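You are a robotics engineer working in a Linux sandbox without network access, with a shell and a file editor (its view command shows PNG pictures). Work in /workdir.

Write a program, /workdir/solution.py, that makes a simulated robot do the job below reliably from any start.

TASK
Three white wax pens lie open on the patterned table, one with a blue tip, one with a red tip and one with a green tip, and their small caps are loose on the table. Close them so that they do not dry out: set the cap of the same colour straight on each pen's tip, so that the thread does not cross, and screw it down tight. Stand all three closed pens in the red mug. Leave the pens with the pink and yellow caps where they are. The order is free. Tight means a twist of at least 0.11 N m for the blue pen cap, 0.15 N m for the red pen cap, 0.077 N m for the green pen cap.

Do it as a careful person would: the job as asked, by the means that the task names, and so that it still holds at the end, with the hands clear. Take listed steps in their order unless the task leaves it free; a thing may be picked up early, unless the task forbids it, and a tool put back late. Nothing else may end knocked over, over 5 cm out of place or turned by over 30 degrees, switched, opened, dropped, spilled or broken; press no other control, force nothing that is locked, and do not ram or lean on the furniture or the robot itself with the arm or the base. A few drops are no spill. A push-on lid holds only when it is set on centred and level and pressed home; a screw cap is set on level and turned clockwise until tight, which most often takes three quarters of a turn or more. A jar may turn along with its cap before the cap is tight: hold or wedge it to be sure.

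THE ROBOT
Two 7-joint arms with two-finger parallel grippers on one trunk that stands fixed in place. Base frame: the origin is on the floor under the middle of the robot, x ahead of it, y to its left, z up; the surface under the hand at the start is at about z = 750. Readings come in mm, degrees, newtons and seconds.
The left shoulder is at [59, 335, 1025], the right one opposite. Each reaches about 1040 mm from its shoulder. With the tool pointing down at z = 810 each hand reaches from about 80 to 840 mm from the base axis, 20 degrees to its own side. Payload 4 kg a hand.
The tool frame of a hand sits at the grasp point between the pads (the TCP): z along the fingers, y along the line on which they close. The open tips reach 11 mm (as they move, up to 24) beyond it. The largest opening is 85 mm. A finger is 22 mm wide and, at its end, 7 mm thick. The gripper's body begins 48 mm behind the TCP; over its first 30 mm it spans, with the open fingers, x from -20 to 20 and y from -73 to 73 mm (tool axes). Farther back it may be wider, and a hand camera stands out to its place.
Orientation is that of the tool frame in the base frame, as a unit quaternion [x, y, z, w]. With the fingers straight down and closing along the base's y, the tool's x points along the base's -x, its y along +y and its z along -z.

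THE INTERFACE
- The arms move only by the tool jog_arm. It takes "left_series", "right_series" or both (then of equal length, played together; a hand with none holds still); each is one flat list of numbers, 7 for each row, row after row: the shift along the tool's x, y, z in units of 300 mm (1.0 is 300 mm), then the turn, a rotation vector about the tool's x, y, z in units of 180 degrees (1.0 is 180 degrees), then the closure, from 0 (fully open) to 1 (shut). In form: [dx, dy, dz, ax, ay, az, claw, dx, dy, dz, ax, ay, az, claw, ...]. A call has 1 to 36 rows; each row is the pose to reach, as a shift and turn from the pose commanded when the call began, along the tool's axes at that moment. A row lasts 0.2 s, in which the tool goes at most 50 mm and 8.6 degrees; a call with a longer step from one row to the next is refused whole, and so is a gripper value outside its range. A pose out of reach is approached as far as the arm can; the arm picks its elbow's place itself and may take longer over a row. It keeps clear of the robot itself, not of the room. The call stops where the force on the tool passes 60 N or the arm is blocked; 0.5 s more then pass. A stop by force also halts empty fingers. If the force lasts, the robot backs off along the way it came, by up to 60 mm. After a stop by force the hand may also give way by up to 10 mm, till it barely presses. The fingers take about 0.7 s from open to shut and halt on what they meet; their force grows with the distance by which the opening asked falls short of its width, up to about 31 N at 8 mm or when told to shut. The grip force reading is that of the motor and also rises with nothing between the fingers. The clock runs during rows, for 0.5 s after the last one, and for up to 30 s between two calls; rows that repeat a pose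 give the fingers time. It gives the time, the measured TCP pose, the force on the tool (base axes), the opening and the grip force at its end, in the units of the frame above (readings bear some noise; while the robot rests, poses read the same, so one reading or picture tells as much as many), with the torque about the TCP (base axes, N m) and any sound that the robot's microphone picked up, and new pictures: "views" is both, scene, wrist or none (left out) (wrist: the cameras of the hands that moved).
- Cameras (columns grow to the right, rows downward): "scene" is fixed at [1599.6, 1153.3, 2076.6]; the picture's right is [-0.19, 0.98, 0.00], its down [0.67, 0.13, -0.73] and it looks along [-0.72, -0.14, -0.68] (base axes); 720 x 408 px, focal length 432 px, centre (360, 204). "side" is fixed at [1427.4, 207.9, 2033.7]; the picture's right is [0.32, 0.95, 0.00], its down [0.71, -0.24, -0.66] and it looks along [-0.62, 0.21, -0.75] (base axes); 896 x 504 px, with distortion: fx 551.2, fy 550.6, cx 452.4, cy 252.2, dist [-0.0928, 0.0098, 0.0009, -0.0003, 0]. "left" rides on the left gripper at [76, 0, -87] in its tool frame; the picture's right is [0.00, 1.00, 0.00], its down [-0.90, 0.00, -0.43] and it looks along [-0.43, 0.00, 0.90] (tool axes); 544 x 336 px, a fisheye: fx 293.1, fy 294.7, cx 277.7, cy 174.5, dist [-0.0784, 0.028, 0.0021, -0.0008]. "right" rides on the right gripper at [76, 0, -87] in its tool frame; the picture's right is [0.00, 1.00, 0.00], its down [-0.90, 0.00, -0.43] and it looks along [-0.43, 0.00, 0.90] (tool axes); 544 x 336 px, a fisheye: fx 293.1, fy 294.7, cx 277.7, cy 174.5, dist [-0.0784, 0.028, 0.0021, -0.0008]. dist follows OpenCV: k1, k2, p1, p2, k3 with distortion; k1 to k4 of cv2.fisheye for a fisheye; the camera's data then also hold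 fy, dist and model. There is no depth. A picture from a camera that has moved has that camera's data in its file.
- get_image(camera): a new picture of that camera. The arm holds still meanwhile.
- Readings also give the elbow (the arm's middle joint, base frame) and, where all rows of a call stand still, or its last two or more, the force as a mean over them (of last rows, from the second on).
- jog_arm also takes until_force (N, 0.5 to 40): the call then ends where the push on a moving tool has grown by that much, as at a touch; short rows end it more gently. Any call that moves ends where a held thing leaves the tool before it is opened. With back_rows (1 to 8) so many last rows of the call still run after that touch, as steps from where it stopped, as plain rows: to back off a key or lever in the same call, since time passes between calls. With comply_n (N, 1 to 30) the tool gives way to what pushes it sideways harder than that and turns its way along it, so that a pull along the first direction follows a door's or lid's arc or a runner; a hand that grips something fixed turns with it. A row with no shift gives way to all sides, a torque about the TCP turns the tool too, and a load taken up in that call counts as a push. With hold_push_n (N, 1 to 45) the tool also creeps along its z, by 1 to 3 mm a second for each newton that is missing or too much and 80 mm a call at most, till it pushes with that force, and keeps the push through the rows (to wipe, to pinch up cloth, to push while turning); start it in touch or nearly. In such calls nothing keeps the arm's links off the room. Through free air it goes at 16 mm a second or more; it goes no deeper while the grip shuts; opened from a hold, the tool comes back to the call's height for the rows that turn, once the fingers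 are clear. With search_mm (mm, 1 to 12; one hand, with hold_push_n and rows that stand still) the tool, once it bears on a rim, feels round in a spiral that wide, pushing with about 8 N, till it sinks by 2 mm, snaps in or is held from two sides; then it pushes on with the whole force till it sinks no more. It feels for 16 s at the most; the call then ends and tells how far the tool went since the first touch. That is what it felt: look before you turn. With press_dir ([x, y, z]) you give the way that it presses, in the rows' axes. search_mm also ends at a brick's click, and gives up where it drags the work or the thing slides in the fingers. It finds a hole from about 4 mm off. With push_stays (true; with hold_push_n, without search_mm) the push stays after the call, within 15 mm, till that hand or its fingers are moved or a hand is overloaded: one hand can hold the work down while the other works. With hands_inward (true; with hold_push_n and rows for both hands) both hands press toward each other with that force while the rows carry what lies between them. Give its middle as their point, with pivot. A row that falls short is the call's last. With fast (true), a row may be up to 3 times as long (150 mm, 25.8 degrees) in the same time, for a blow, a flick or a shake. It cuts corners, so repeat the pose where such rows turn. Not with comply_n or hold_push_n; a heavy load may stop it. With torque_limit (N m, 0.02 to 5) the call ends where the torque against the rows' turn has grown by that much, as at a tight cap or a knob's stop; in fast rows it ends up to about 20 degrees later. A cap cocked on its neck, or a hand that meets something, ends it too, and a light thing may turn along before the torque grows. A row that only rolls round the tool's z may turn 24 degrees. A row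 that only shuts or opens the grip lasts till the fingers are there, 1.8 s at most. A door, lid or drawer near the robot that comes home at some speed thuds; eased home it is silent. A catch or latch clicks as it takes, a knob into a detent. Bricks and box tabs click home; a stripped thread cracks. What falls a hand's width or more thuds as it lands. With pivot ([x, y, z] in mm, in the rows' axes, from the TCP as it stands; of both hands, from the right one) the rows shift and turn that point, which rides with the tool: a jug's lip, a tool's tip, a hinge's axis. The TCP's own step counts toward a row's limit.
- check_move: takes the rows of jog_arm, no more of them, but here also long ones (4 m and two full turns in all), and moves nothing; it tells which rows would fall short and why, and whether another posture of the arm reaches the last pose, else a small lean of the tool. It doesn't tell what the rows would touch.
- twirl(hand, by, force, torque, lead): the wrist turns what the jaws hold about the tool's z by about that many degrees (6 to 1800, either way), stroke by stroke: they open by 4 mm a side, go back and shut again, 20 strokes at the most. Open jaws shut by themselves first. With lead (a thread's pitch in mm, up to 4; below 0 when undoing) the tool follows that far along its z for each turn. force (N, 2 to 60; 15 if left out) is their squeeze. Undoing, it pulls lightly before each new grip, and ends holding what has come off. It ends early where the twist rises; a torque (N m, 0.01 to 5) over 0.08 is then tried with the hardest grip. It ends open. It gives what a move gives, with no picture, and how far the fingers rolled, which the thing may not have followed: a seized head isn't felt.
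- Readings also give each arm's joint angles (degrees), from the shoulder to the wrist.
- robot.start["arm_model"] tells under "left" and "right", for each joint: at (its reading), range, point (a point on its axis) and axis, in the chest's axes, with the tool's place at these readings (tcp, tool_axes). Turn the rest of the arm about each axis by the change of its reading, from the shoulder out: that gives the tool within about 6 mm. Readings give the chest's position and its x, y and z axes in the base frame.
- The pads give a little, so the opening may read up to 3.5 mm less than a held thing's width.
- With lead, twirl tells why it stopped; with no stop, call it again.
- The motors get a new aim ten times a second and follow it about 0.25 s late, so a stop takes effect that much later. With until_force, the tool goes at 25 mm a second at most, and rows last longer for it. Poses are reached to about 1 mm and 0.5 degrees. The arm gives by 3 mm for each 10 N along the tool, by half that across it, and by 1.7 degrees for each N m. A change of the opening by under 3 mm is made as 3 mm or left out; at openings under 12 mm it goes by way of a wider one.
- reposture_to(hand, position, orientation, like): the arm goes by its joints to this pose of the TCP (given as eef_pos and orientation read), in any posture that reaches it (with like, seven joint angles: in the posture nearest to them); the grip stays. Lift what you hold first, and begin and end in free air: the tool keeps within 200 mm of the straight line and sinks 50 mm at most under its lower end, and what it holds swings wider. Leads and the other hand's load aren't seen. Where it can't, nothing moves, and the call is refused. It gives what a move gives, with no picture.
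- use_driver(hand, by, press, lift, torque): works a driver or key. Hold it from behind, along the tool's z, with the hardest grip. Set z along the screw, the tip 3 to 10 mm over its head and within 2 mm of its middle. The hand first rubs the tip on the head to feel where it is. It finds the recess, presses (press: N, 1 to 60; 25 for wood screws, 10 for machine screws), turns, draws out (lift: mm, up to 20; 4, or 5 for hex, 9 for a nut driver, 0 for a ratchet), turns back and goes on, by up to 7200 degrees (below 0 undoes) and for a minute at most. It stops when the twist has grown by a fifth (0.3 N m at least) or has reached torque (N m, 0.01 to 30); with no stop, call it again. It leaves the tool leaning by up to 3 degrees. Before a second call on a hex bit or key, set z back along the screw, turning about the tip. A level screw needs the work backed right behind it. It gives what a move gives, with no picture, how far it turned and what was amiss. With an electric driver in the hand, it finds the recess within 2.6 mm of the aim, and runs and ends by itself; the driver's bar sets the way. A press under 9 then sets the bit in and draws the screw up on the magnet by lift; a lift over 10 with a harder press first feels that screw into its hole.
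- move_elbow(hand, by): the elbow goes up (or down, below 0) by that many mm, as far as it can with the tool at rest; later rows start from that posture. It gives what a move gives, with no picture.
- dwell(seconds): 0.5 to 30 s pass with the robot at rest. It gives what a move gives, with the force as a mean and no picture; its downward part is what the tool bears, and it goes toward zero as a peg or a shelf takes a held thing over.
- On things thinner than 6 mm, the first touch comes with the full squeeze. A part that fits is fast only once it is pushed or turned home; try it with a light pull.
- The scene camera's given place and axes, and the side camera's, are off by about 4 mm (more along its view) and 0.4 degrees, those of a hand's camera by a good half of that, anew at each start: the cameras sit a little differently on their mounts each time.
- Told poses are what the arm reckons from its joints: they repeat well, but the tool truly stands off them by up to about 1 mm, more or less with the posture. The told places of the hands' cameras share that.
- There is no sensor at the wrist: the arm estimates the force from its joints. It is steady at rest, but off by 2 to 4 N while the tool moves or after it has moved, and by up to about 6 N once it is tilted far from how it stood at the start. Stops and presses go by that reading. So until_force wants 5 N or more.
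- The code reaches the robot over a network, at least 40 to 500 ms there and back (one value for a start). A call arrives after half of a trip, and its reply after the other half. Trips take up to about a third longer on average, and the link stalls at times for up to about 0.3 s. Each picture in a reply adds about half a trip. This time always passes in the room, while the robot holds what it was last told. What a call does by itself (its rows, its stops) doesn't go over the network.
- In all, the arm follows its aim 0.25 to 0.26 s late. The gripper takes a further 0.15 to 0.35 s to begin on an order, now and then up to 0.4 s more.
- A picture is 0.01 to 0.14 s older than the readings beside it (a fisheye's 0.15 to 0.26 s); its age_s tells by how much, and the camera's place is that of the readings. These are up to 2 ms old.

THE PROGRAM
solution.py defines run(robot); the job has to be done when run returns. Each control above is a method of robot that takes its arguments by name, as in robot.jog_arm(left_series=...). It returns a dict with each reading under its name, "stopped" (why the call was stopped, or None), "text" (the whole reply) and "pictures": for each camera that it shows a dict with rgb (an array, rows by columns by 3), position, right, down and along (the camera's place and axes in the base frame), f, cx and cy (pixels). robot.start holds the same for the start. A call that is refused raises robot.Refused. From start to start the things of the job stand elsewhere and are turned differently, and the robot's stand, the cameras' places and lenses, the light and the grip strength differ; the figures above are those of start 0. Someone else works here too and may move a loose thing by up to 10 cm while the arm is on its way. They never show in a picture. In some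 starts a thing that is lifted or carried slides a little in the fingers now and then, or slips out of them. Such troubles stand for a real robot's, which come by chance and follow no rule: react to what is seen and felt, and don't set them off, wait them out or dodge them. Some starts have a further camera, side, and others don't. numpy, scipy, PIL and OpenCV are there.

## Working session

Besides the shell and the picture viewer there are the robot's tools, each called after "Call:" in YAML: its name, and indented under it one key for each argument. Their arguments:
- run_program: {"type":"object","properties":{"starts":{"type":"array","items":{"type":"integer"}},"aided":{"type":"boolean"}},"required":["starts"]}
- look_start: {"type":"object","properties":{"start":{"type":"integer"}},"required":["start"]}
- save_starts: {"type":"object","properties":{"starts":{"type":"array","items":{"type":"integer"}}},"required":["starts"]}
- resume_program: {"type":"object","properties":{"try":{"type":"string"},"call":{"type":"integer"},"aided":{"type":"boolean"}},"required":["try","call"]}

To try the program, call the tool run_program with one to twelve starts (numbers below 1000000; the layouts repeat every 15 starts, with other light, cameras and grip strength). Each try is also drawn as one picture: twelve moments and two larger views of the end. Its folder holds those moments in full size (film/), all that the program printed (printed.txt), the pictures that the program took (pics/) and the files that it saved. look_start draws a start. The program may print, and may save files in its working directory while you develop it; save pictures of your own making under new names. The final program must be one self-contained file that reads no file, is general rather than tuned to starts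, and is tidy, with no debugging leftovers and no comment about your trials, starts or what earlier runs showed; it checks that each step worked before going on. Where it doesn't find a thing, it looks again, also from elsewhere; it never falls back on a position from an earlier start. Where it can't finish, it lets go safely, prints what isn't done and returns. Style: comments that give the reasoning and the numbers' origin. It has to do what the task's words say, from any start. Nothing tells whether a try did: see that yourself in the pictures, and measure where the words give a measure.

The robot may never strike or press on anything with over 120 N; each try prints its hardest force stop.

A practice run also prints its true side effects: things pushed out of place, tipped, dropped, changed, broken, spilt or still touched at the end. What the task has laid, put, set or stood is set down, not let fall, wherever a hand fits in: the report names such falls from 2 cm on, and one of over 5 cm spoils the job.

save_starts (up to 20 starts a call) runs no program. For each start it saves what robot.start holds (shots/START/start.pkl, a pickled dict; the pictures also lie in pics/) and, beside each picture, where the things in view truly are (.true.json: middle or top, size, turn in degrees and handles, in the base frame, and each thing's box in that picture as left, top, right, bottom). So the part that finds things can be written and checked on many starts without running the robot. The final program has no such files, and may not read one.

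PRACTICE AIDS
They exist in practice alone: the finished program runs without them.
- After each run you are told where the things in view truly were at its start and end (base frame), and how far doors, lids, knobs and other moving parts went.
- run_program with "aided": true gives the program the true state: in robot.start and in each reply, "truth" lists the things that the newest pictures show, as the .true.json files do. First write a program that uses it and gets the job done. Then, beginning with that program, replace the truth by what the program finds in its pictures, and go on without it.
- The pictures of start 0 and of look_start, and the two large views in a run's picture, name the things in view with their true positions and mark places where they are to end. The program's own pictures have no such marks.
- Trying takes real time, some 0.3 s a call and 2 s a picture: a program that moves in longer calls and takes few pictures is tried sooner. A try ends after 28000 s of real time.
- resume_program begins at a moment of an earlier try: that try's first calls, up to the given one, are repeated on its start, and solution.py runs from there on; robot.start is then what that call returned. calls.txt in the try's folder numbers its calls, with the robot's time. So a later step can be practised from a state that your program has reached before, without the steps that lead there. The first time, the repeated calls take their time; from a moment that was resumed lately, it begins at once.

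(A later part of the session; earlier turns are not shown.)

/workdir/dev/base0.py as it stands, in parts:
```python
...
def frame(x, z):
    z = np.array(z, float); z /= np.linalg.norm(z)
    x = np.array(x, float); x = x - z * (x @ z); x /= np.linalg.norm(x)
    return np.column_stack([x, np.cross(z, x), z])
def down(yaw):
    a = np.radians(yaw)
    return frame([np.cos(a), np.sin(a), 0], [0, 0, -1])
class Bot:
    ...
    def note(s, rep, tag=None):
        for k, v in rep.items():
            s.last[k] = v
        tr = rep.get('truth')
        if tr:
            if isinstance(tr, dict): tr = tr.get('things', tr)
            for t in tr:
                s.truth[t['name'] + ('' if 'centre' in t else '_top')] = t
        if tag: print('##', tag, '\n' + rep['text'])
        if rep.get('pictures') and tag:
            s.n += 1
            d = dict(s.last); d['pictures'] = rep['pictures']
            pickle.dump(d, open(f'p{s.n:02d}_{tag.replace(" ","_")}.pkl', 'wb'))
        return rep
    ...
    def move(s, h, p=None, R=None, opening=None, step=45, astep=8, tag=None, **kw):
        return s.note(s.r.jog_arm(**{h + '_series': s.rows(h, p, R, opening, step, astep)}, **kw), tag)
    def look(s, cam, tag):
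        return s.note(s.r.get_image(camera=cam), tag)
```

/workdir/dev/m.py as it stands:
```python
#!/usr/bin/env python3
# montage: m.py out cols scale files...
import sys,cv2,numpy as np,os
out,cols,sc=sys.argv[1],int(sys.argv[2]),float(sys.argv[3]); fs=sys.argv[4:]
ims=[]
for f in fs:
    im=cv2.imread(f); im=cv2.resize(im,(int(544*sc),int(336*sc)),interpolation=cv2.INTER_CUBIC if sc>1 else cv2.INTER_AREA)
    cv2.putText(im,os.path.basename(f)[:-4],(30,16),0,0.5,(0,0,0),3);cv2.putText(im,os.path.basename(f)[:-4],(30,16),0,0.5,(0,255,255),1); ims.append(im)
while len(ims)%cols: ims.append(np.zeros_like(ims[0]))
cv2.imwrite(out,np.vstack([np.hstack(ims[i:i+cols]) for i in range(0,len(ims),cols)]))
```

View /workdir/v/a.png

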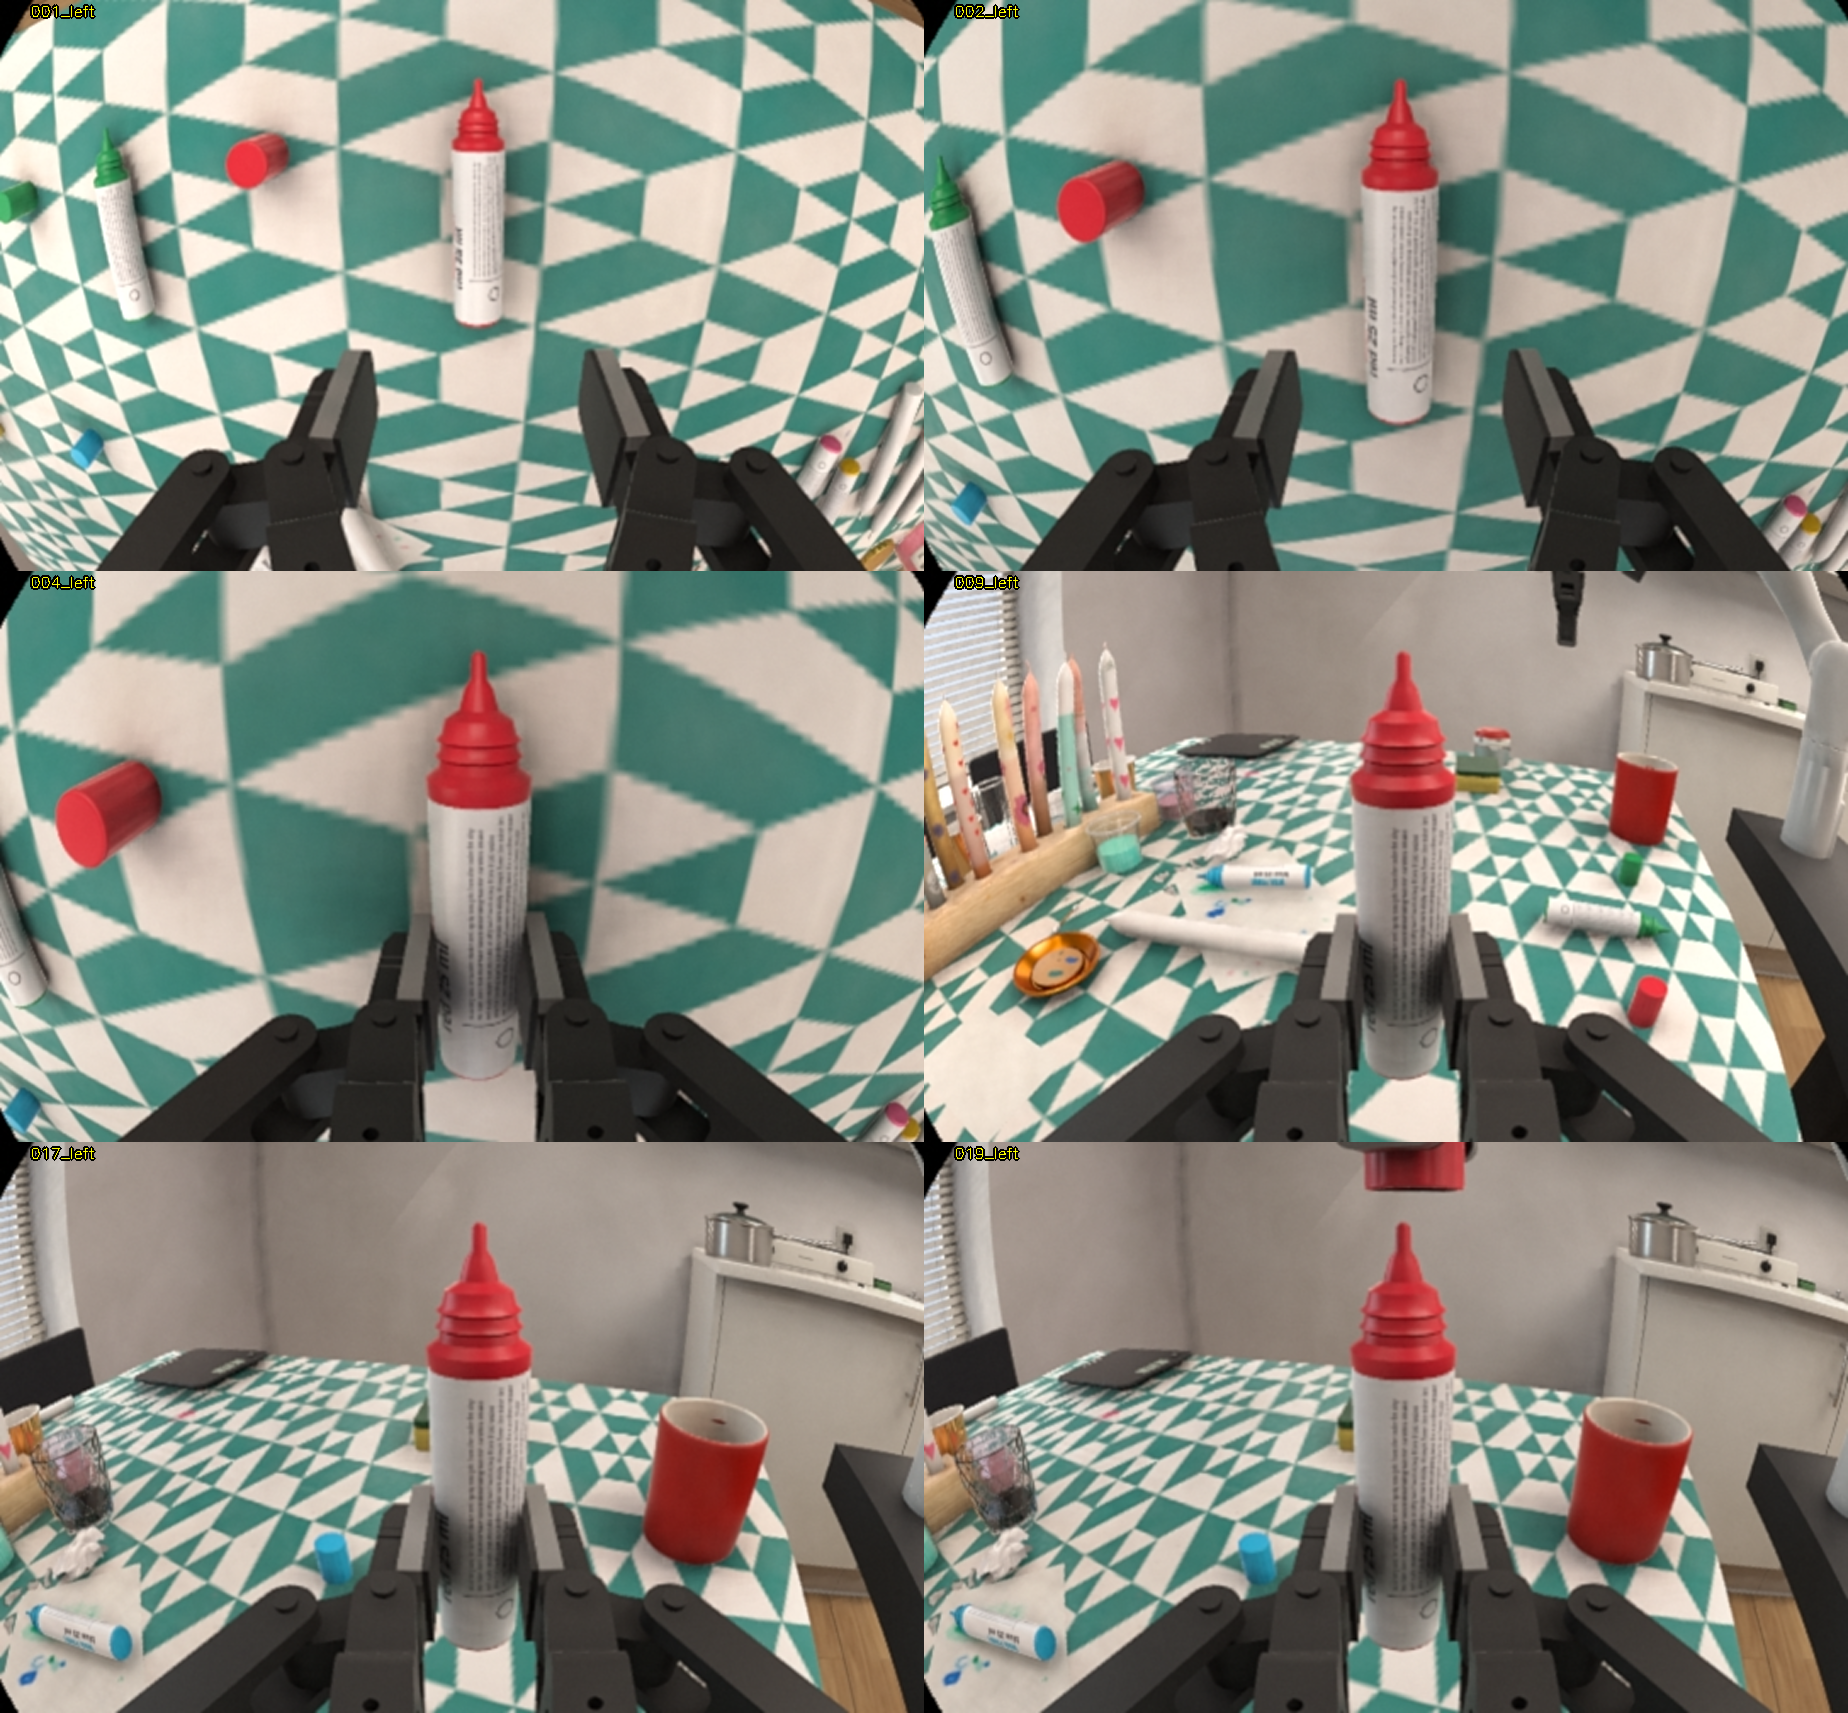

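View /workdir/v/b.png

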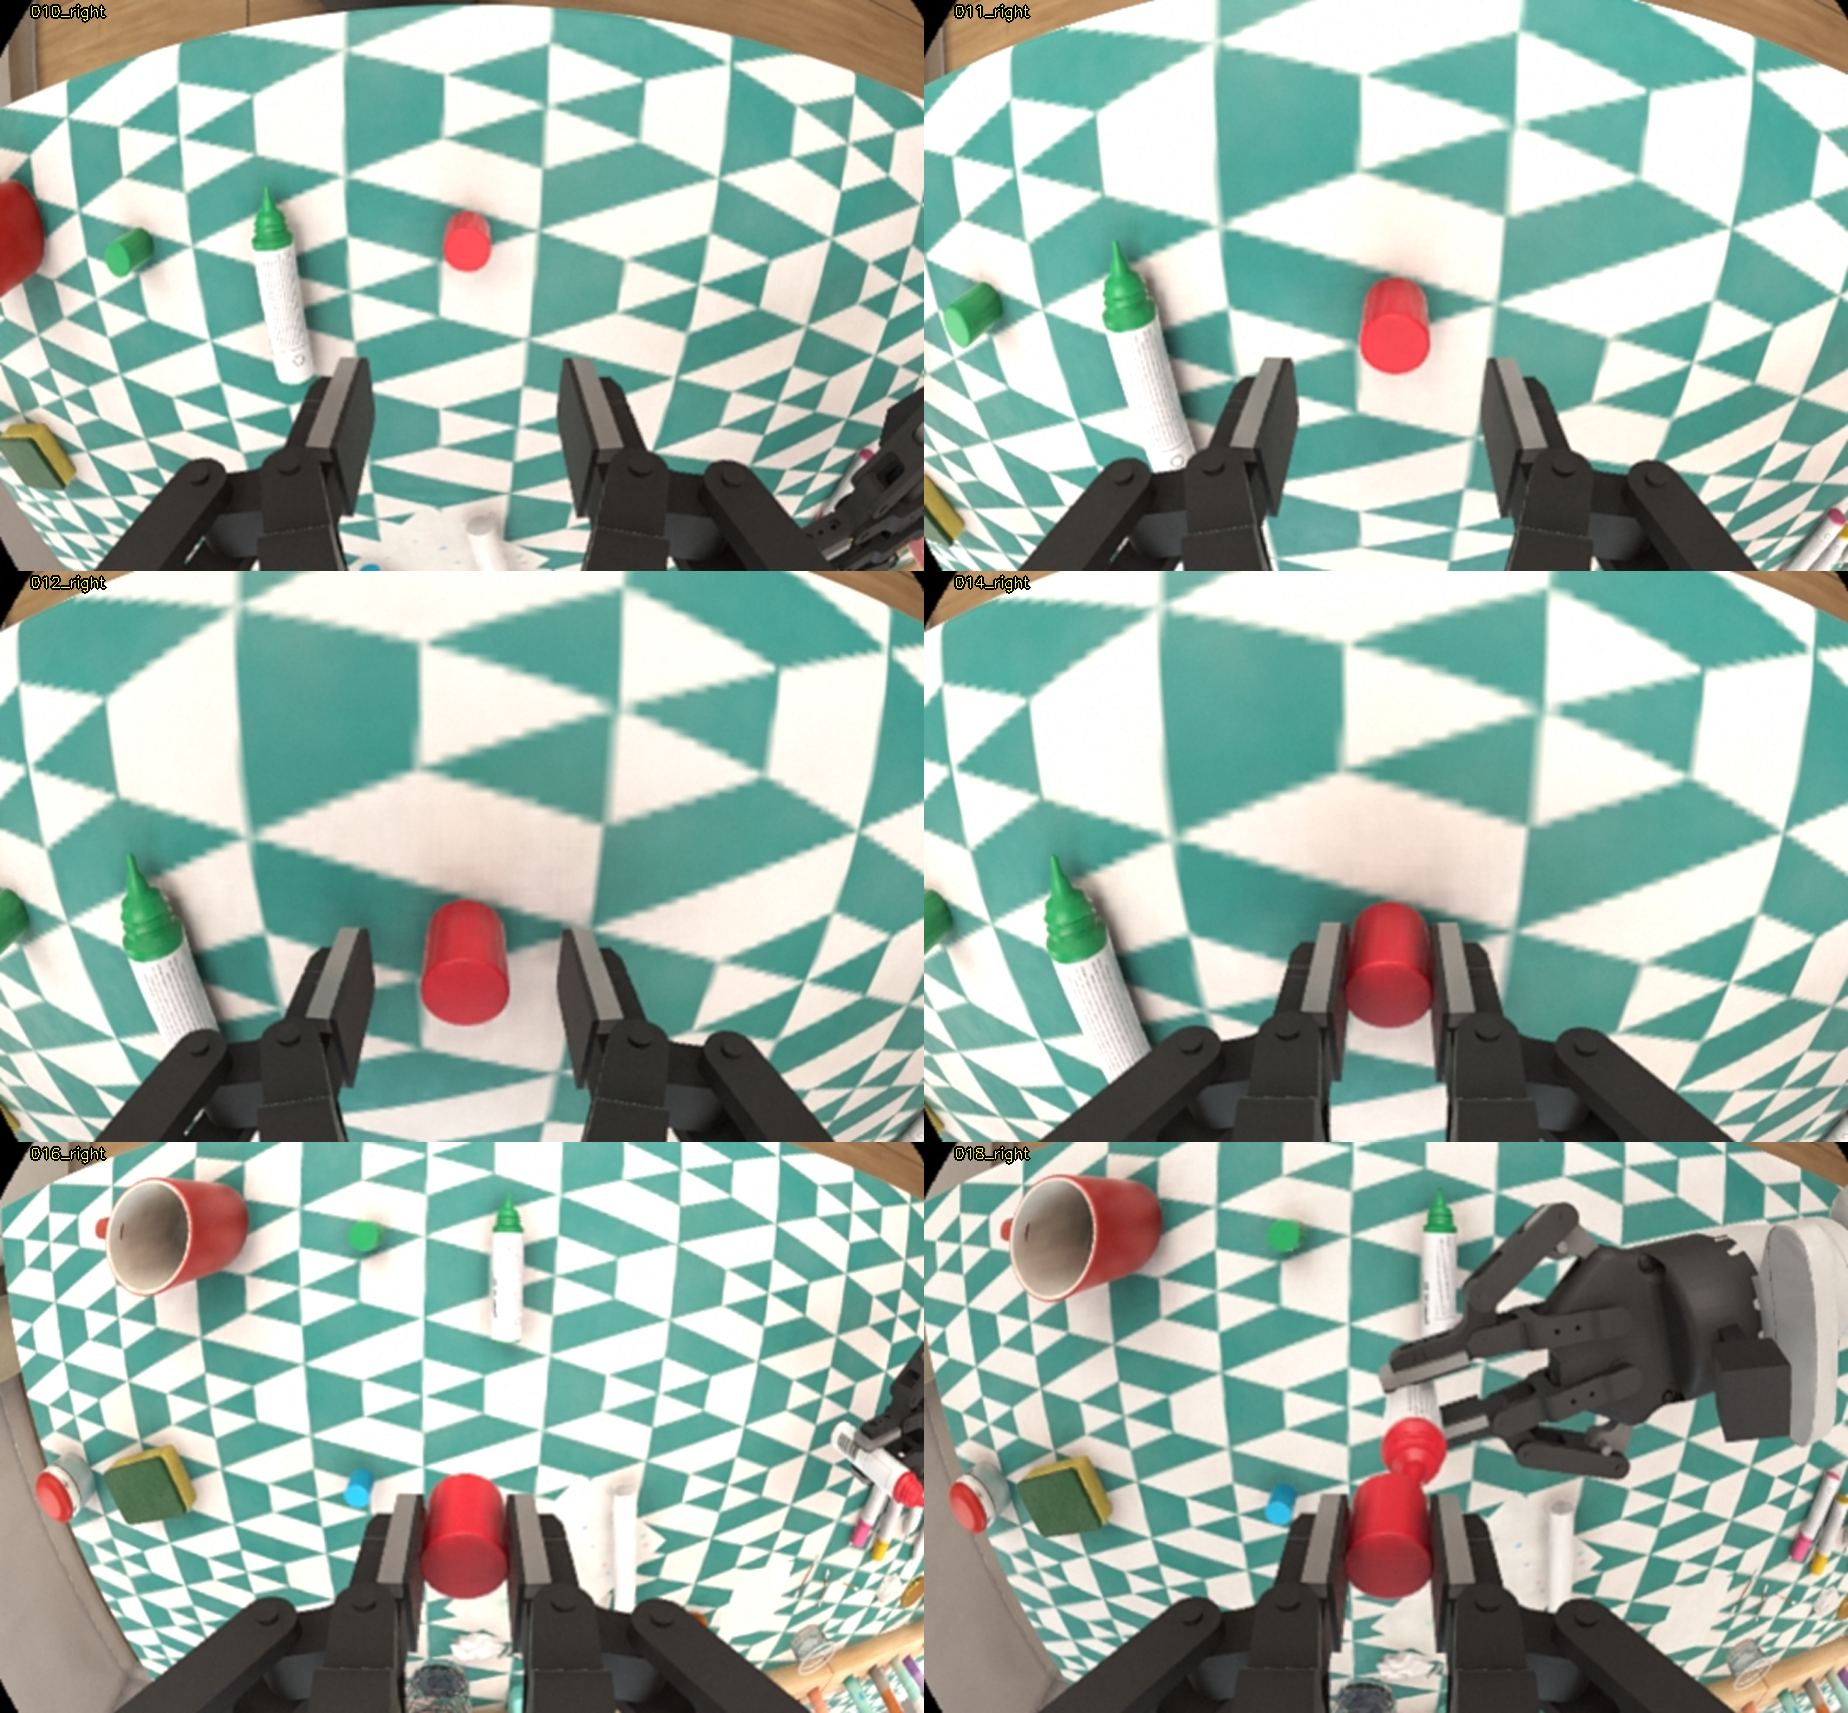

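View /workdir/runs/002_start0/pics/020_side.png

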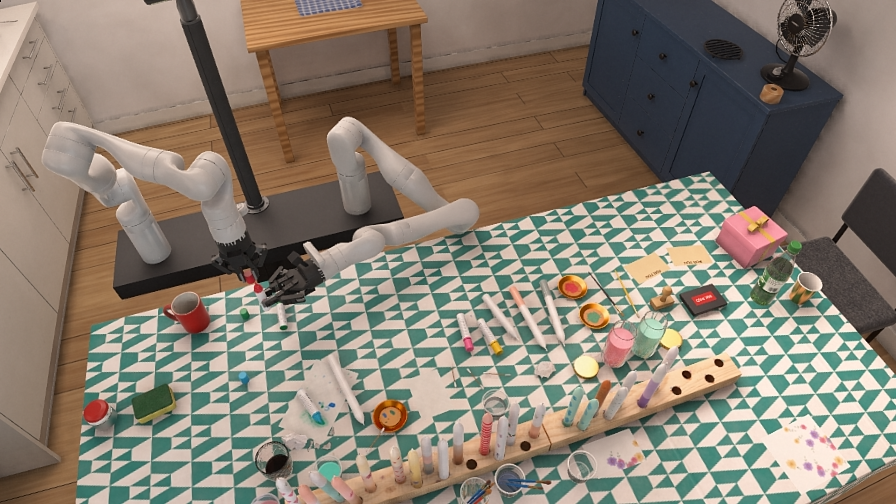

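```bash
cd /workdir/dev; cat > kin.py <<'E'
import pickle,numpy as np
from scipy.spatial.transform import Rotation as Rot
from scipy.optimize import least_squares
from base0 import frame,down
M=pickle.load(open('/workdir/shots/0/start.pkl','rb'))['arm_model']
C=np.array([0,0,1024.7])
def fk(h,q):
    m=M[h]; R=np.eye(3); t=np.zeros(3); pts=[]; ax=[]
    for i in range(7):
        a=np.array(m['axis'][i]); a/=np.linalg.norm(a); p=np.array(m['point'][i])
        pts.append(R@p+t+C); ax.append(R@a)
        r=Rot.from_rotvec(a*np.radians(q[i]-m['at'][i])).as_matrix()
        t=R@(p-r@p)+t; R=R@r
    return R@np.array(m['tcp'])+t+C, R@np.array(m['tool_axes']).T, np.array(pts), np.array(ax)
def step(h,q,p,R,it=20):
    q=np.array(q,float)
    for _ in range(it):
        P,Q,pts,ax=fk(h,q)
        e=np.r_[(p-P)/1000,Rot.from_matrix(R@Q.T).as_rotvec()]
        if np.linalg.norm(e)<1e-5: break
        J=np.vstack([np.cross(ax,P-pts).T/1000,ax.T])
        q+=np.degrees(J.T@np.linalg.solve(J@J.T+1e-5*np.eye(6),e))
    return q
def path(h,q,p,R,n=30):
    P,Q,_,_=fk(h,q); a=Rot.from_matrix(Q.T@R).as_rotvec(); p=np.array(p,float)
    for i in range(1,n+1): q=step(h,q,P+(p-P)*i/n,Q@Rot.from_rotvec(a*i/n).as_matrix())
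    return q
def swivel(h,q,s,n):
    P,Q,_,_=fk(h,q); out=[]; prev=None
    for i in range(n):
        _,_,pts,ax=fk(h,q)
        J=np.vstack([np.cross(ax,P-pts).T/1000,ax.T]); v=np.linalg.svd(J)[2][-1]
        if prev is None: v*=s*np.sign(v[2])
        elif v@prev<0: v=-v
        prev=v; q=step(h,q+v*10,P,Q); out.append(q)
    return out
if __name__=='__main__':
    np.set_printoptions(precision=0,suppress=True,linewidth=200)
    q=[1.3, 25.3, -7.7, 103.6, 4.6, 51.1, 58.7]
    def H(a): return frame([0,0,1],[np.cos(np.radians(a)),np.sin(np.radians(a)),0])
    q1=path('left',q,[520,300,890],H(290)); print(q1, 'real [-68.4, 82.0, -50.2, 102.7, -39.1, 53.6, 143.9]')
    for p,a in [((520,130,890),270),((560,130,890),285),((520,130,890),255),((560,100,890),270),((600,100,890),290)]:
        q0=path('left',q,[p[0],p[1]+100,950],down(a))
        q1=path('left',q0,p,H(a)); print(p,a,q1,fk('left',q1)[2][3])
        for qq in swivel('left',q1,1,24)[1::2]: print('    ',qq,fk('left',qq)[2][3])
E
python3 kin.py
```

```text
[-67.  80. -48. 103. -42.  55. 147.] real [-68.4, 82.0, -50.2, 102.7, -39.1, 53.6, 143.9]
(520, 130, 890) 270 [-43.  81. -49.  96. -42.  56. 143.] [ 359.  618. 1093.]
     [-38.  76. -39.  96. -53.  64. 151.] [ 379.  583. 1131.]
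     [-31.  71. -27.  97. -62.  73. 157.] [ 398.  539. 1162.]
     [-23.  68. -15.  97. -69.  82. 161.] [ 417.  488. 1183.]
     [-15.  67.  -2.  97. -76.  92. 164.] [ 432.  432. 1192.]
     [ -6.  67.  11.  98. -83. 103. 166.] [ 445.  376. 1189.]
     [  2.  69.  24.  98. -89. 114. 167.] [ 454.  319. 1173.]
     [ 10.  73.  37.  98. -96. 125. 166.] [ 458.  266. 1145.]
     [  16.   78.   48.   99. -104.  135.  164.] [ 458.  220. 1106.]
     [  21.   84.   58.   99. -115.  145.  158.] [ 453.  185. 1062.]
     [  25.   90.   66.   99. -127.  152.  149.] [ 447.  163. 1021.]
     [  27.   94.   72.   99. -141.  157.  138.] [439. 152. 988.]
     [  28.   98.   77.   99. -156.  160.  126.] [433. 146. 960.]
(560, 130, 890) 285 [-51.  90. -62. 104. -44.  33. 147.] [ 319.  662. 1027.]
     [-47.  85. -54. 105. -57.  40. 156.] [ 337.  644. 1070.]
     [-43.  78. -45. 105. -67.  49. 163.] [ 358.  613. 1114.]
     [-36.  73. -34. 105. -75.  60. 168.] [ 381.  571. 1152.]
     [-28.  69. -21. 105. -82.  71. 170.] [ 402.  520. 1181.]
     [-20.  66.  -9. 106. -88.  82. 171.] [ 420.  464. 1197.]
     [-11.  65.   4. 106. -93.  93. 171.] [ 435.  406. 1200.]
     [ -2.  66.  17. 106. -99. 104. 170.] [ 446.  347. 1192.]
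     [   7.   69.   29.  107. -105.  115.  167.] [ 453.  290. 1170.]
     [  14.   74.   41.  107. -113.  126.  163.] [ 455.  237. 1138.]
     [  20.   79.   51.  107. -122.  135.  156.] [ 452.  194. 1098.]
     [  24.   85.   59.  107. -134.  143.  147.] [ 445.  164. 1055.]
     [  27.   90.   66.  107. -147.  148.  136.] [ 438.  144. 1016.]
(520, 130, 890) 255 [-33.  81. -44.  79. -35.  76. 133.] [ 403.  563. 1095.]
     [-28.  76. -32.  80. -46.  82. 141.] [ 418.  525. 1128.]
     [-21.  73. -19.  80. -55.  90. 147.] [ 432.  480. 1151.]
     [-14.  71.  -6.  80. -64.  98. 152.] [ 444.  431. 1163.]
     [ -6.  71.   7.  81. -72. 107. 155.] [ 454.  379. 1164.]
     [  1.  72.  21.  81. -80. 116. 158.] [ 461.  327. 1153.]
     [  8.  75.  34.  81. -88. 126. 159.] [ 464.  278. 1130.]
     [ 14.  79.  46.  82. -98. 136. 158.] [ 464.  235. 1097.]
     [  19.   85.   58.   82. -109.  145.  155.] [ 460.  203. 1057.]
     [  22.   90.   67.   82. -122.  152.  148.] [ 454.  182. 1019.]
     [  24.   94.   74.   82. -136.  157.  138.] [448. 171. 986.]
     [  25.   98.   79.   82. -151.  160.  127.] [442. 166. 960.]
     [  25.  101.   84.   82. -166.  162.  115.] [437. 164. 938.]
(560, 100, 890) 270 [-39.  85. -54.  89. -39.  54. 137.] [ 382.  597. 1070.]
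     [-34.  79. -43.  89. -51.  61. 144.] [ 398.  566. 1109.]
     [-28.  74. -32.  90. -61.  69. 151.] [ 413.  526. 1142.]
     [-21.  71. -20.  90. -70.  78. 155.] [ 427.  478. 1167.]
     [-13.  68.  -7.  90. -78.  88. 158.] [ 439.  426. 1180.]
     [ -5.  68.   6.  91. -85.  98. 159.] [ 448.  371. 1181.]
     [  3.  69.  19.  91. -93. 108. 159.] [ 454.  316. 1171.]
     [  10.   72.   32.   91. -101.  119.  158.] [ 457.  264. 1149.]
     [  17.   77.   44.   91. -110.  129.  155.] [ 455.  218. 1116.]
     [  22.   82.   54.   92. -121.  137.  149.] [ 450.  182. 1077.]
     [  25.   87.   63.   92. -134.  144.  140.] [ 444.  157. 1037.]
     [  28.   92.   70.   92. -147.  149.  130.] [ 436.  143. 1001.]
     [  29.   97.   76.   92. -162.  151.  119.] [429. 135. 969.]
(600, 100, 890) 290 [-49. 100. -73. 103. -33.  19. 138.] [327. 648. 959.]
     [-47.  96. -69. 103. -47.  22. 150.] [337. 645. 987.]
     [-45.  91. -62. 103. -61.  29. 160.] [ 350.  635. 1026.]
     [-42.  84. -54. 103. -72.  38. 168.] [ 368.  613. 1073.]
     [-36.  78. -43. 103. -81.  49. 171.] [ 387.  577. 1119.]
     [-29.  72. -31. 104. -88.  60. 173.] [ 405.  530. 1157.]
     [-21.  68. -19. 104. -94.  72. 172.] [ 421.  476. 1184.]
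     [-12.  66.  -6. 104. -99.  83. 171.] [ 434.  418. 1197.]
     [  -3.   66.    7.  105. -105.   93.  169.] [ 442.  359. 1198.]
     [   5.   67.   19.  105. -111.  104.  165.] [ 447.  300. 1187.]
     [  13.   70.   32.  105. -118.  114.  161.] [ 448.  244. 1164.]
     [  20.   75.   43.  105. -126.  123.  154.] [ 444.  195. 1131.]
     [  26.   80.   52.  106. -137.  131.  145.] [ 437.  156. 1091.]
```

```bash
cd /workdir/dev; python3 - <<'E'
s=open('base0.py').read()
s=s.replace("""        if tag: print('##', tag, '\\n' + rep['text'])""","""        if tag:
            print('##', tag, ' | '.join(l for l in rep['text'].split('\\n') if not l.startswith('chest') and 'elbow:' not in l and 'orientation' not in l))""")
open('base0.py','w').write(s)
E
cat > e2.py <<'E'
def run(robot):
    b = Bot(robot)
    pen = np.array(b.truth['red wax pen']['centre']); cap = np.array(b.truth['red pen cap']['centre'])
    g = pen + [15, 0, 0]
    b.move('left', [g[0], g[1], 810], down(180), opening=55)
    b.move('left', [g[0], g[1], 776], down(180), step=15)
    b.move('left', opening=0)
    b.move('left', [g[0], g[1], 880])
    b.move('left', [520, 330, 890], down(270), tag='yaw pen')
    H = frame([0, 0, 1], [0, -1, 0])
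    b.move('left', [520, 300, 890], H, tag='upright')
    b.move('right', [cap[0], cap[1], 900], down(180), opening=50)
    b.move('right', [cap[0], cap[1], 783], down(180), step=25)
    b.move('right', opening=0)
    b.move('right', [cap[0], cap[1], 850])
    b.move('right', [520, 130, 1010])
    b.move('left', np.array([520, 130, 890]) - 15 * H[:, 2], H, tag='under')
    b.move('left', np.array([520, 130, 890]) - 15 * H[:, 2], H, tag='under', views='wrist')
    b.move('right', [520, 130, 998], down(180), tag='above', views='wrist')
    b.look('left', 'above left')
    print(b.truth['red wax pen'], b.truth['red pen cap'])
    b.move('right', [520, 130, 985], tag='above2', views='wrist')
    b.look('left', 'above left2')
    print(b.truth['red wax pen'], b.truth['red pen cap'])
    b.move('right', [520, 130, 965], step=1.5, until_force=6, tag='touch', views='wrist')
    b.look('left', 'touch left')
    print(b.truth['red wax pen'], b.truth['red pen cap'])
    b.note(robot.dwell(seconds=2), 'dwell')
    b.note(robot.twirl(hand='right', by=720, force=20, torque=0.2, lead=3), 'twirl')
    b.look('left', 'twirled left')
    b.look('right', 'twirled right')
    print(b.truth['red wax pen'], b.truth['red pen cap'])
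E
cat base0.py e2.py > ../solution.py
```

```text
(no output)
```

Call:
run_program:
  starts: [0]
  aided: true

```text
start 0: the program ran to its end; ended at 48 s after 23 calls; force stops 0; side effects: pen red is still touched; picture: runs/003_start0/film.png
truly, at the start (base frame, mm): blue wax pen middle [749.0, 63.0, 761.0], turned 110.0 degrees; mug top [388.0, -206.0, 757.0], turned -106.0 degrees; drying block middle [31.0, 2060.0, 823.0], turned 151.0 degrees; red wax pen middle [435.0, 230.0, 761.0], turned -90.0 degrees; green wax pen middle [435.0, 30.0, 761.0], turned -90.0 degrees; mug middle [383.0, -223.0, 797.0], turned -106.0 degrees; sponge middle [620.0, -320.0, 766.0]; green pen cap middle [410.0, -70.0, 764.0], turned -90.0 degrees; red pen cap middle [410.0, 130.0, 764.0], turned -90.0 degrees; blue pen cap middle [615.0, -90.0, 764.0], turned -90.0 degrees; dial middle [620.0, -450.0, 798.0], turned to 0.0 degrees (shut 0.0, open 355.0); plain candle middle [729.0, 158.0, 761.0], turned 101.0 degrees; kitchen timer middle [620.0, -450.0, 767.0], turned -90.0 degrees; stained paper towel middle [728.0, 87.0, 750.0], its own corners [[846.0, 75.0, 750.0], [688.0, 198.0, 750.0], [611.0, 99.0, 750.0], [769.0, -24.0, 750.0]], 100% lying open; pink wax pen middle [660.0, 500.0, 761.0], turned 84.0 degrees; gold palette middle [831.0, 245.0, 756.0], turned -90.0 degrees
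truly, at the end (base frame, mm): blue wax pen middle [749.0, 63.0, 761.0], turned 110.0 degrees; mug top [388.0, -206.0, 757.0], turned -106.0 degrees; drying block middle [31.0, 2060.0, 823.0], turned 151.0 degrees; red wax pen middle [520.0, 129.0, 904.0], turned 16.0 degrees; green wax pen middle [435.0, 30.0, 761.0], turned -90.0 degrees; red pen cap middle [520.0, 129.0, 949.0], turned 98.0 degrees; plain candle middle [729.0, 158.0, 761.0], turned 101.0 degrees; stained paper towel middle [728.0, 87.0, 750.0], its own corners [[846.0, 75.0, 750.0], [688.0, 198.0, 750.0], [611.0, 99.0, 750.0], [769.0, -24.0, 750.0]], 100% lying open; green pen cap middle [410.0, -70.0, 764.0], turned -90.0 degrees; blue pen cap middle [615.0, -90.0, 764.0], turned -90.0 degrees; napkin scrap middle [825.0, 102.0, 750.0], its own corners [[811.0, 105.0, 750.0], [832.0, 89.0, 750.0], [839.0, 98.0, 750.0], [818.0, 115.0, 750.0]], 100% lying open; gold palette middle [831.0, 245.0, 756.0], turned -90.0 degrees; crumpled tissue middle [823.0, 10.0, 757.0]; napkin scrap middle [842.0, 41.0, 750.0], its own corners [[828.0, 46.0, 750.0], [848.0, 28.0, 750.0], [856.0, 37.0, 750.0], [836.0, 55.0, 750.0]], 100% lying open; napkin scrap middle [850.0, 58.0, 750.0], its own corners [[839.0, 58.0, 750.0], [850.0, 48.0, 750.0], [860.0, 58.0, 750.0], [849.0, 69.0, 750.0]], 100% lying open; napkin scrap middle [855.0, 83.0, 750.0], its own corners [[839.0, 83.0, 750.0], [857.0, 67.0, 750.0], [871.0, 83.0, 750.0], [854.0, 99.0, 750.0]], 100% lying open
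truly, parts that move: dial turns from 0 (shut) to 355 (open) degrees: 0 at the start, 0 to 0 on the way, 0 at the end
ap', 'centre': [520.0, 130.0, 966.0], 'size': [22.0, 22.0, 28.0], 'yaw': -90.0, 'tilt': 0, 'foot_top_z': [952.0, 980.0]}
## touch t: 27.9 | left_eef_pos: [519.9, 145.3, 888.1] | left_wrist_force: [-0.6, -1.4, -2.5] | left_moment: [0.72, -0.2, 0.16] | left_opening: 21.6 | left_gripper_force: 31.0 | left_joint angles: [-42.9, 79.7, -45.8, 95.5, -43.6, 59.7, 143.9] | right_eef_pos: [520.0, 130.1, 968.0] | right_wrist_force: [-1.3, -0.2, 5.4] | right_moment: [-0.14, -0.02, -0.04] | right_opening: 22.3 | right_gripper_force: 31.0 | right_joint angles: [33.6, 57.9, -44.3, 36.4, 36.3, 93.7, 122.2] | right joints allow a turn about the tool's z of: [310.0, -60.0]
## touch left taken
{'name': 'red wax pen', 'centre': [520.0, 130.0, 902.0], 'size': [22.0, 22.0, 111.0], 'yaw': 16.0, 'tilt': 0, 'foot_top_z': [847.0, 958.0]} {'name': 'red pen cap', 'centre': [520.0, 130.0, 949.0], 'size': [22.0, 22.0, 28.0], 'yaw': -89.0, 'tilt': 0, 'foot_top_z': [935.0, 963.0]}
## dwell t: 30.7 | left_eef_pos: [519.8, 145.3, 888.6] | left_wrist_force: [-0.5, -1.3, -2.9] | left_mean force: [-0.42, -1.17, -2.79] | left_moment: [0.72, -0.18, 0.17] | left_opening: 21.6 | left_gripper_force: 30.5 | left_joint angles: [-42.9, 79.7, -45.8, 95.5, -43.6, 59.7, 143.9] | right_eef_pos: [519.9, 130.1, 968.5] | right_wrist_force: [-1.5, -0.4, 6.0] | right_mean force: [-1.45, -0.35, 5.9] | right_moment: [-0.15, -0.03, -0.04] | right_opening: 22.3 | right_gripper_force: 30.5 | right_joint angles: [33.6, 57.9, -44.3, 36.3, 36.3, 93.8, 122.2]
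## twirl t: 47.5 | left_eef_pos: [519.9, 144.5, 890.1] | left_wrist_force: [-2.0, -1.2, 2.3] | left_mean force: [-2.14, -1.14, 2.44] | left_moment: [0.39, -0.14, 0.18] | left_opening: 21.6 | left_gripper_force: 30.6 | left_joint angles: [-42.8, 79.6, -45.9, 95.5, -43.7, 59.8, 143.9] | right_eef_pos: [519.9, 129.2, 968.2] | right_wrist_force: [0.0, -0.3, 0.0] | right_mean force: [0.01, -0.3, -0.03] | right_moment: [-0.07, 0.12, -0.05] | right_opening: 34.4 | right_gripper_force: 0.1 | right_joint angles: [38.7, 54.3, -22.0, 37.0, 17.9, 90.6, 10.5] | fingers rolled: 149.0 | strokes: 3 | stopped: the twist at the wrist rose to the torque asked for
## twirled left taken
## twirled right taken
{'name': 'red wax pen', 'centre': [520.0, 129.0, 904.0], 'size': [22.0, 22.0, 111.0], 'yaw': 16.0, 'tilt': 0, 'foot_top_z': [849.0, 960.0]} {'name': 'red pen cap', 'centre': [520.0, 129.0, 949.0], 'size': [22.0, 22.0, 28.0], 'yaw': 98.0, 'tilt': 0, 'foot_top_z': [935.0, 964.0]}
```

```bash
cd /workdir/runs/003_start0; cat printed.txt | cut -c1-600; cat calls.txt; cd pics; ls; /workdir/dev/m.py /workdir/v/a.png 2 1.5 $(ls *.png | tail -8)
```

```text
## yaw pen t: 8.9 | left_eef_pos: [520.2, 330.8, 891.1] | left_wrist_force: [-1.4, 0.4, -0.5] | left_moment: [-0.06, -0.21, -0.16] | left_opening: 21.6 | left_gripper_force: 31.1 | left_joint angles: [-7.6, 30.3, -10.9, 97.3, 7.0, 52.8, 84.0] | right_eef_pos: [497.8, -218.2, 978.7] | right_wrist_force: [0.2, 0.3, 0.7] | right_moment: [-0.08, -0.03, -0.05] | right_opening: 85.2 | right_gripper_force: 0.1 | right_joint angles: [-21.1, 34.2, -57.9, 89.2, 29.8, 73.2, 138.9] | left joints allow a turn about the tool's z of: [140.0, -320.0]
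## upright t: 11.9 | left_eef_pos: [520.3, 299.9, 890.0] | left_wrist_force: [-0.7, -1.4, 3.6] | left_moment: [0.64, -0.01, 0.13] | left_opening: 21.6 | left_gripper_force: 30.7 | left_joint angles: [-53.0, 78.7, -40.0, 82.3, -34.8, 80.7, 136.8] | right_eef_pos: [497.7, -218.2, 978.7] | right_wrist_force: [-0.1, -0.9, 1.0] | right_moment: [0.06, 0.06, -0.11] | right_opening: 85.2 | right_gripper_force: 0.1 | right_joint angles: [-21.1, 34.2, -57.9, 89.2, 29.8, 73.2, 138.9] | left joints allow a turn about the tool's z of: [100.0, -330.0]
## under t: 21.8 | left_eef_pos: [519.9, 144.9, 889.5] | left_wrist_force: [-2.7, 0.2, 2.8] | left_moment: [0.58, -0.15, 0.23] | left_opening: 21.6 | left_gripper_force: 30.6 | left_joint angles: [-42.9, 79.7, -45.9, 95.5, -43.6, 59.8, 143.9] | right_eef_pos: [519.4, 130.7, 1010.3] | right_wrist_force: [-0.3, -0.9, 0.0] | right_moment: [0.18, 0.01, -0.07] | right_opening: 22.3 | right_gripper_force: 30.4 | right_joint angles: [36.5, 57.9, -44.2, 26.7, 36.8, 101.6, 124.8] | left joints allow a turn about the tool's z of: [100.0, -340.0]
## under t: 22.6 | left_eef_pos: [519.7, 144.8, 889.4] | left_wrist_force: [-2.5, -1.4, 2.7] | left_moment: [0.61, -0.19, 0.25] | left_opening: 21.6 | left_gripper_force: 30.5 | left_joint angles: [-42.9, 79.7, -45.9, 95.5, -43.7, 59.8, 144.0] | right_eef_pos: [519.4, 130.7, 1010.6] | right_wrist_force: [-0.5, -1.0, 0.2] | right_moment: [0.19, -0.02, -0.07] | right_opening: 22.3 | right_gripper_force: 30.3 | right_joint angles: [36.5, 57.9, -44.2, 26.7, 36.8, 101.6, 124.8] | left joints allow a turn about the tool's z of: [100.0, -340.0]
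## above t: 23.4 | left_eef_pos: [519.7, 144.9, 889.5] | left_wrist_force: [-2.6, -1.3, 2.9] | left_moment: [0.64, -0.19, 0.27] | left_opening: 21.6 | left_gripper_force: 31.2 | left_joint angles: [-42.9, 79.7, -45.9, 95.5, -43.6, 59.8, 144.0] | right_eef_pos: [520.1, 129.9, 998.0] | right_wrist_force: [-0.3, -1.4, 0.3] | right_moment: [0.17, 0.11, -0.12] | right_opening: 22.3 | right_gripper_force: 31.0 | right_joint angles: [35.4, 57.8, -44.3, 29.8, 36.5, 99.2, 123.8] | right joints allow a turn about the tool's z of: [310.0, -50.0]
## above left taken
{'name': 'red wax pen', 'centre': [520.0, 129.0, 904.0], 'size': [22.0, 22.0, 111.0], 'yaw': 16.0, 'tilt': 0, 'foot_top_z': [848.0, 960.0]} {'name': 'red pen cap', 'centre': [520.0, 130.0, 979.0], 'size': [22.0, 22.0, 28.0], 'yaw': -90.0, 'tilt': 0, 'foot_top_z': [965.0, 993.0]}
## above2 t: 24.4 | left_eef_pos: [519.7, 144.9, 889.5] | left_wrist_force: [-2.4, -1.3, 2.6] | left_moment: [0.6, -0.18, 0.24] | left_opening: 21.6 | left_gripper_force: 30.8 | left_joint angles: [-42.9, 79.7, -45.9, 95.5, -43.7, 59.8, 144.0] | right_eef_pos: [520.0, 129.8, 985.4] | right_wrist_force: [0.2, -1.1, 1.6] | right_moment: [0.16, 0.16, -0.09] | right_opening: 22.3 | right_gripper_force: 30.8 | right_joint angles: [34.5, 57.7, -44.4, 32.8, 36.3, 96.8, 123.0] | right joints allow a turn about the tool's z of: [310.0, -50.0]
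## above left2 taken
{'name': 'red wax pen', 'centre': [520.0, 129.0, 904.0], 'size': [22.0, 22.0, 111.0], 'yaw': 16.0, 'tilt': 0, 'foot_top_z': [848.0, 959.0]} {'name': 'red pen cap', 'centre': [520.0, 130.0, 966.0], 'size': [22.0, 22.0, 28.0], 'yaw': -90.0, 'tilt': 0, 'foot_top_z': [952.0, 980.0]}
## touch t: 27.9 | left_eef_pos: [519.9, 145.3, 888.1] | left_wrist_force: [-0.6, -1.4, -2.5] | left_moment: [0.72, -0.2, 0.16] | left_opening: 21.6 | left_gripper_force: 31.0 | left_joint angles: [-42.9, 79.7, -45.8, 95.5, -43.6, 59.7, 143.9] | right_eef_pos: [520.0, 130.1, 968.0] | right_wrist_force: [-1.3, -0.2, 5.4] | right_moment: [-0.14, -0.02, -0.04] | right_opening: 22.3 | right_gripper_force: 31.0 | right_joint angles: [33.6, 57.9, -44.3, 36.4, 36.3, 93.7, 122.2] | right joints allow a turn about the tool's z of: [310.0, -60.0]
## touch left taken
{'name': 'red wax pen', 'centre': [520.0, 130.0, 902.0], 'size': [22.0, 22.0, 111.0], 'yaw': 16.0, 'tilt': 0, 'foot_top_z': [847.0, 958.0]} {'name': 'red pen cap', 'centre': [520.0, 130.0, 949.0], 'size': [22.0, 22.0, 28.0], 'yaw': -89.0, 'tilt': 0, 'foot_top_z': [935.0, 963.0]}
## dwell t: 30.7 | left_eef_pos: [519.8, 145.3, 888.6] | left_wrist_force: [-0.5, -1.3, -2.9] | left_mean force: [-0.42, -1.17, -2.79] | left_moment: [0.72, -0.18, 0.17] | left_opening: 21.6 | left_gripper_force: 30.5 | left_joint angles: [-42.9, 79.7, -45.8, 95.5, -43.6, 59.7, 143.9] | right_eef_pos: [519.9, 130.1, 968.5] | right_wrist_force: [-1.5, -0.4, 6.0] | right_mean force: [-1.45, -0.35, 5.9] | right_moment: [-0.15, -0.03, -0.04] | right_opening: 22.3 | right_gripper_force: 30.5 | right_joint angles: [33.6, 57.9, -44.3, 36.3, 36.3, 93.8, 122.2]
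## twirl t: 47.5 | left_eef_pos: [519.9, 144.5, 890.1] | left_wrist_force: [-2.0, -1.2, 2.3] | left_mean force: [-2.14, -1.14, 2.44] | left_moment: [0.39, -0.14, 0.18] | left_opening: 21.6 | left_gripper_force: 30.6 | left_joint angles: [-42.8, 79.6, -45.9, 95.5, -43.7, 59.8, 143.9] | right_eef_pos: [519.9, 129.2, 968.2] | right_wrist_force: [0.0, -0.3, 0.0] | right_mean force: [0.01, -0.3, -0.03] | right_moment: [-0.07, 0.12, -0.05] | right_opening: 34.4 | right_gripper_force: 0.1 | right_joint angles: [38.7, 54.3, -22.0, 37.0, 17.9, 90.6, 10.5] | fingers rolled: 149.0 | strokes: 3 | stopped:
## twirled left taken
## twirled right taken
{'name': 'red wax pen', 'centre': [520.0, 129.0, 904.0], 'size': [22.0, 22.0, 111.0], 'yaw': 16.0, 'tilt': 0, 'foot_top_z': [849.0, 960.0]} {'name': 'red pen cap', 'centre': [520.0, 129.0, 949.0], 'size': [22.0, 22.0, 28.0], 'yaw': 98.0, 'tilt': 0, 'foot_top_z': [935.0, 964.0]}
1 1.6 s jog_arm
2 2.8 s jog_arm
3 4.5 s jog_arm
4 5.7 s jog_arm
5 8.9 s jog_arm
6 11.9 s jog_arm
7 14.3 s jog_arm
8 15.9 s jog_arm
9 17.8 s jog_arm
10 18.8 s jog_arm
11 20.4 s jog_arm
12 21.8 s jog_arm
13 22.6 s jog_arm
14 23.4 s jog_arm
15 23.6 s get_image
16 24.4 s jog_arm
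17 24.5 s get_image
18 27.9 s jog_arm
19 28.1 s get_image
20 30.7 s dwell
21 47.5 s twirl
22 47.5 s get_image
23 47.7 s get_image
000_left.json
000_left.png
000_right.json
000_right.png
000_scene.json
000_scene.png
000_side.json
000_side.png
016_left.json
016_left.png
017_right.json
017_right.png
019_left.json
019_left.png
020_right.json
020_right.png
021_left.json
021_left.png
022_right.json
022_right.png
023_left.json
023_left.png
028_left.json
028_left.png
029_right.json
029_right.png
```

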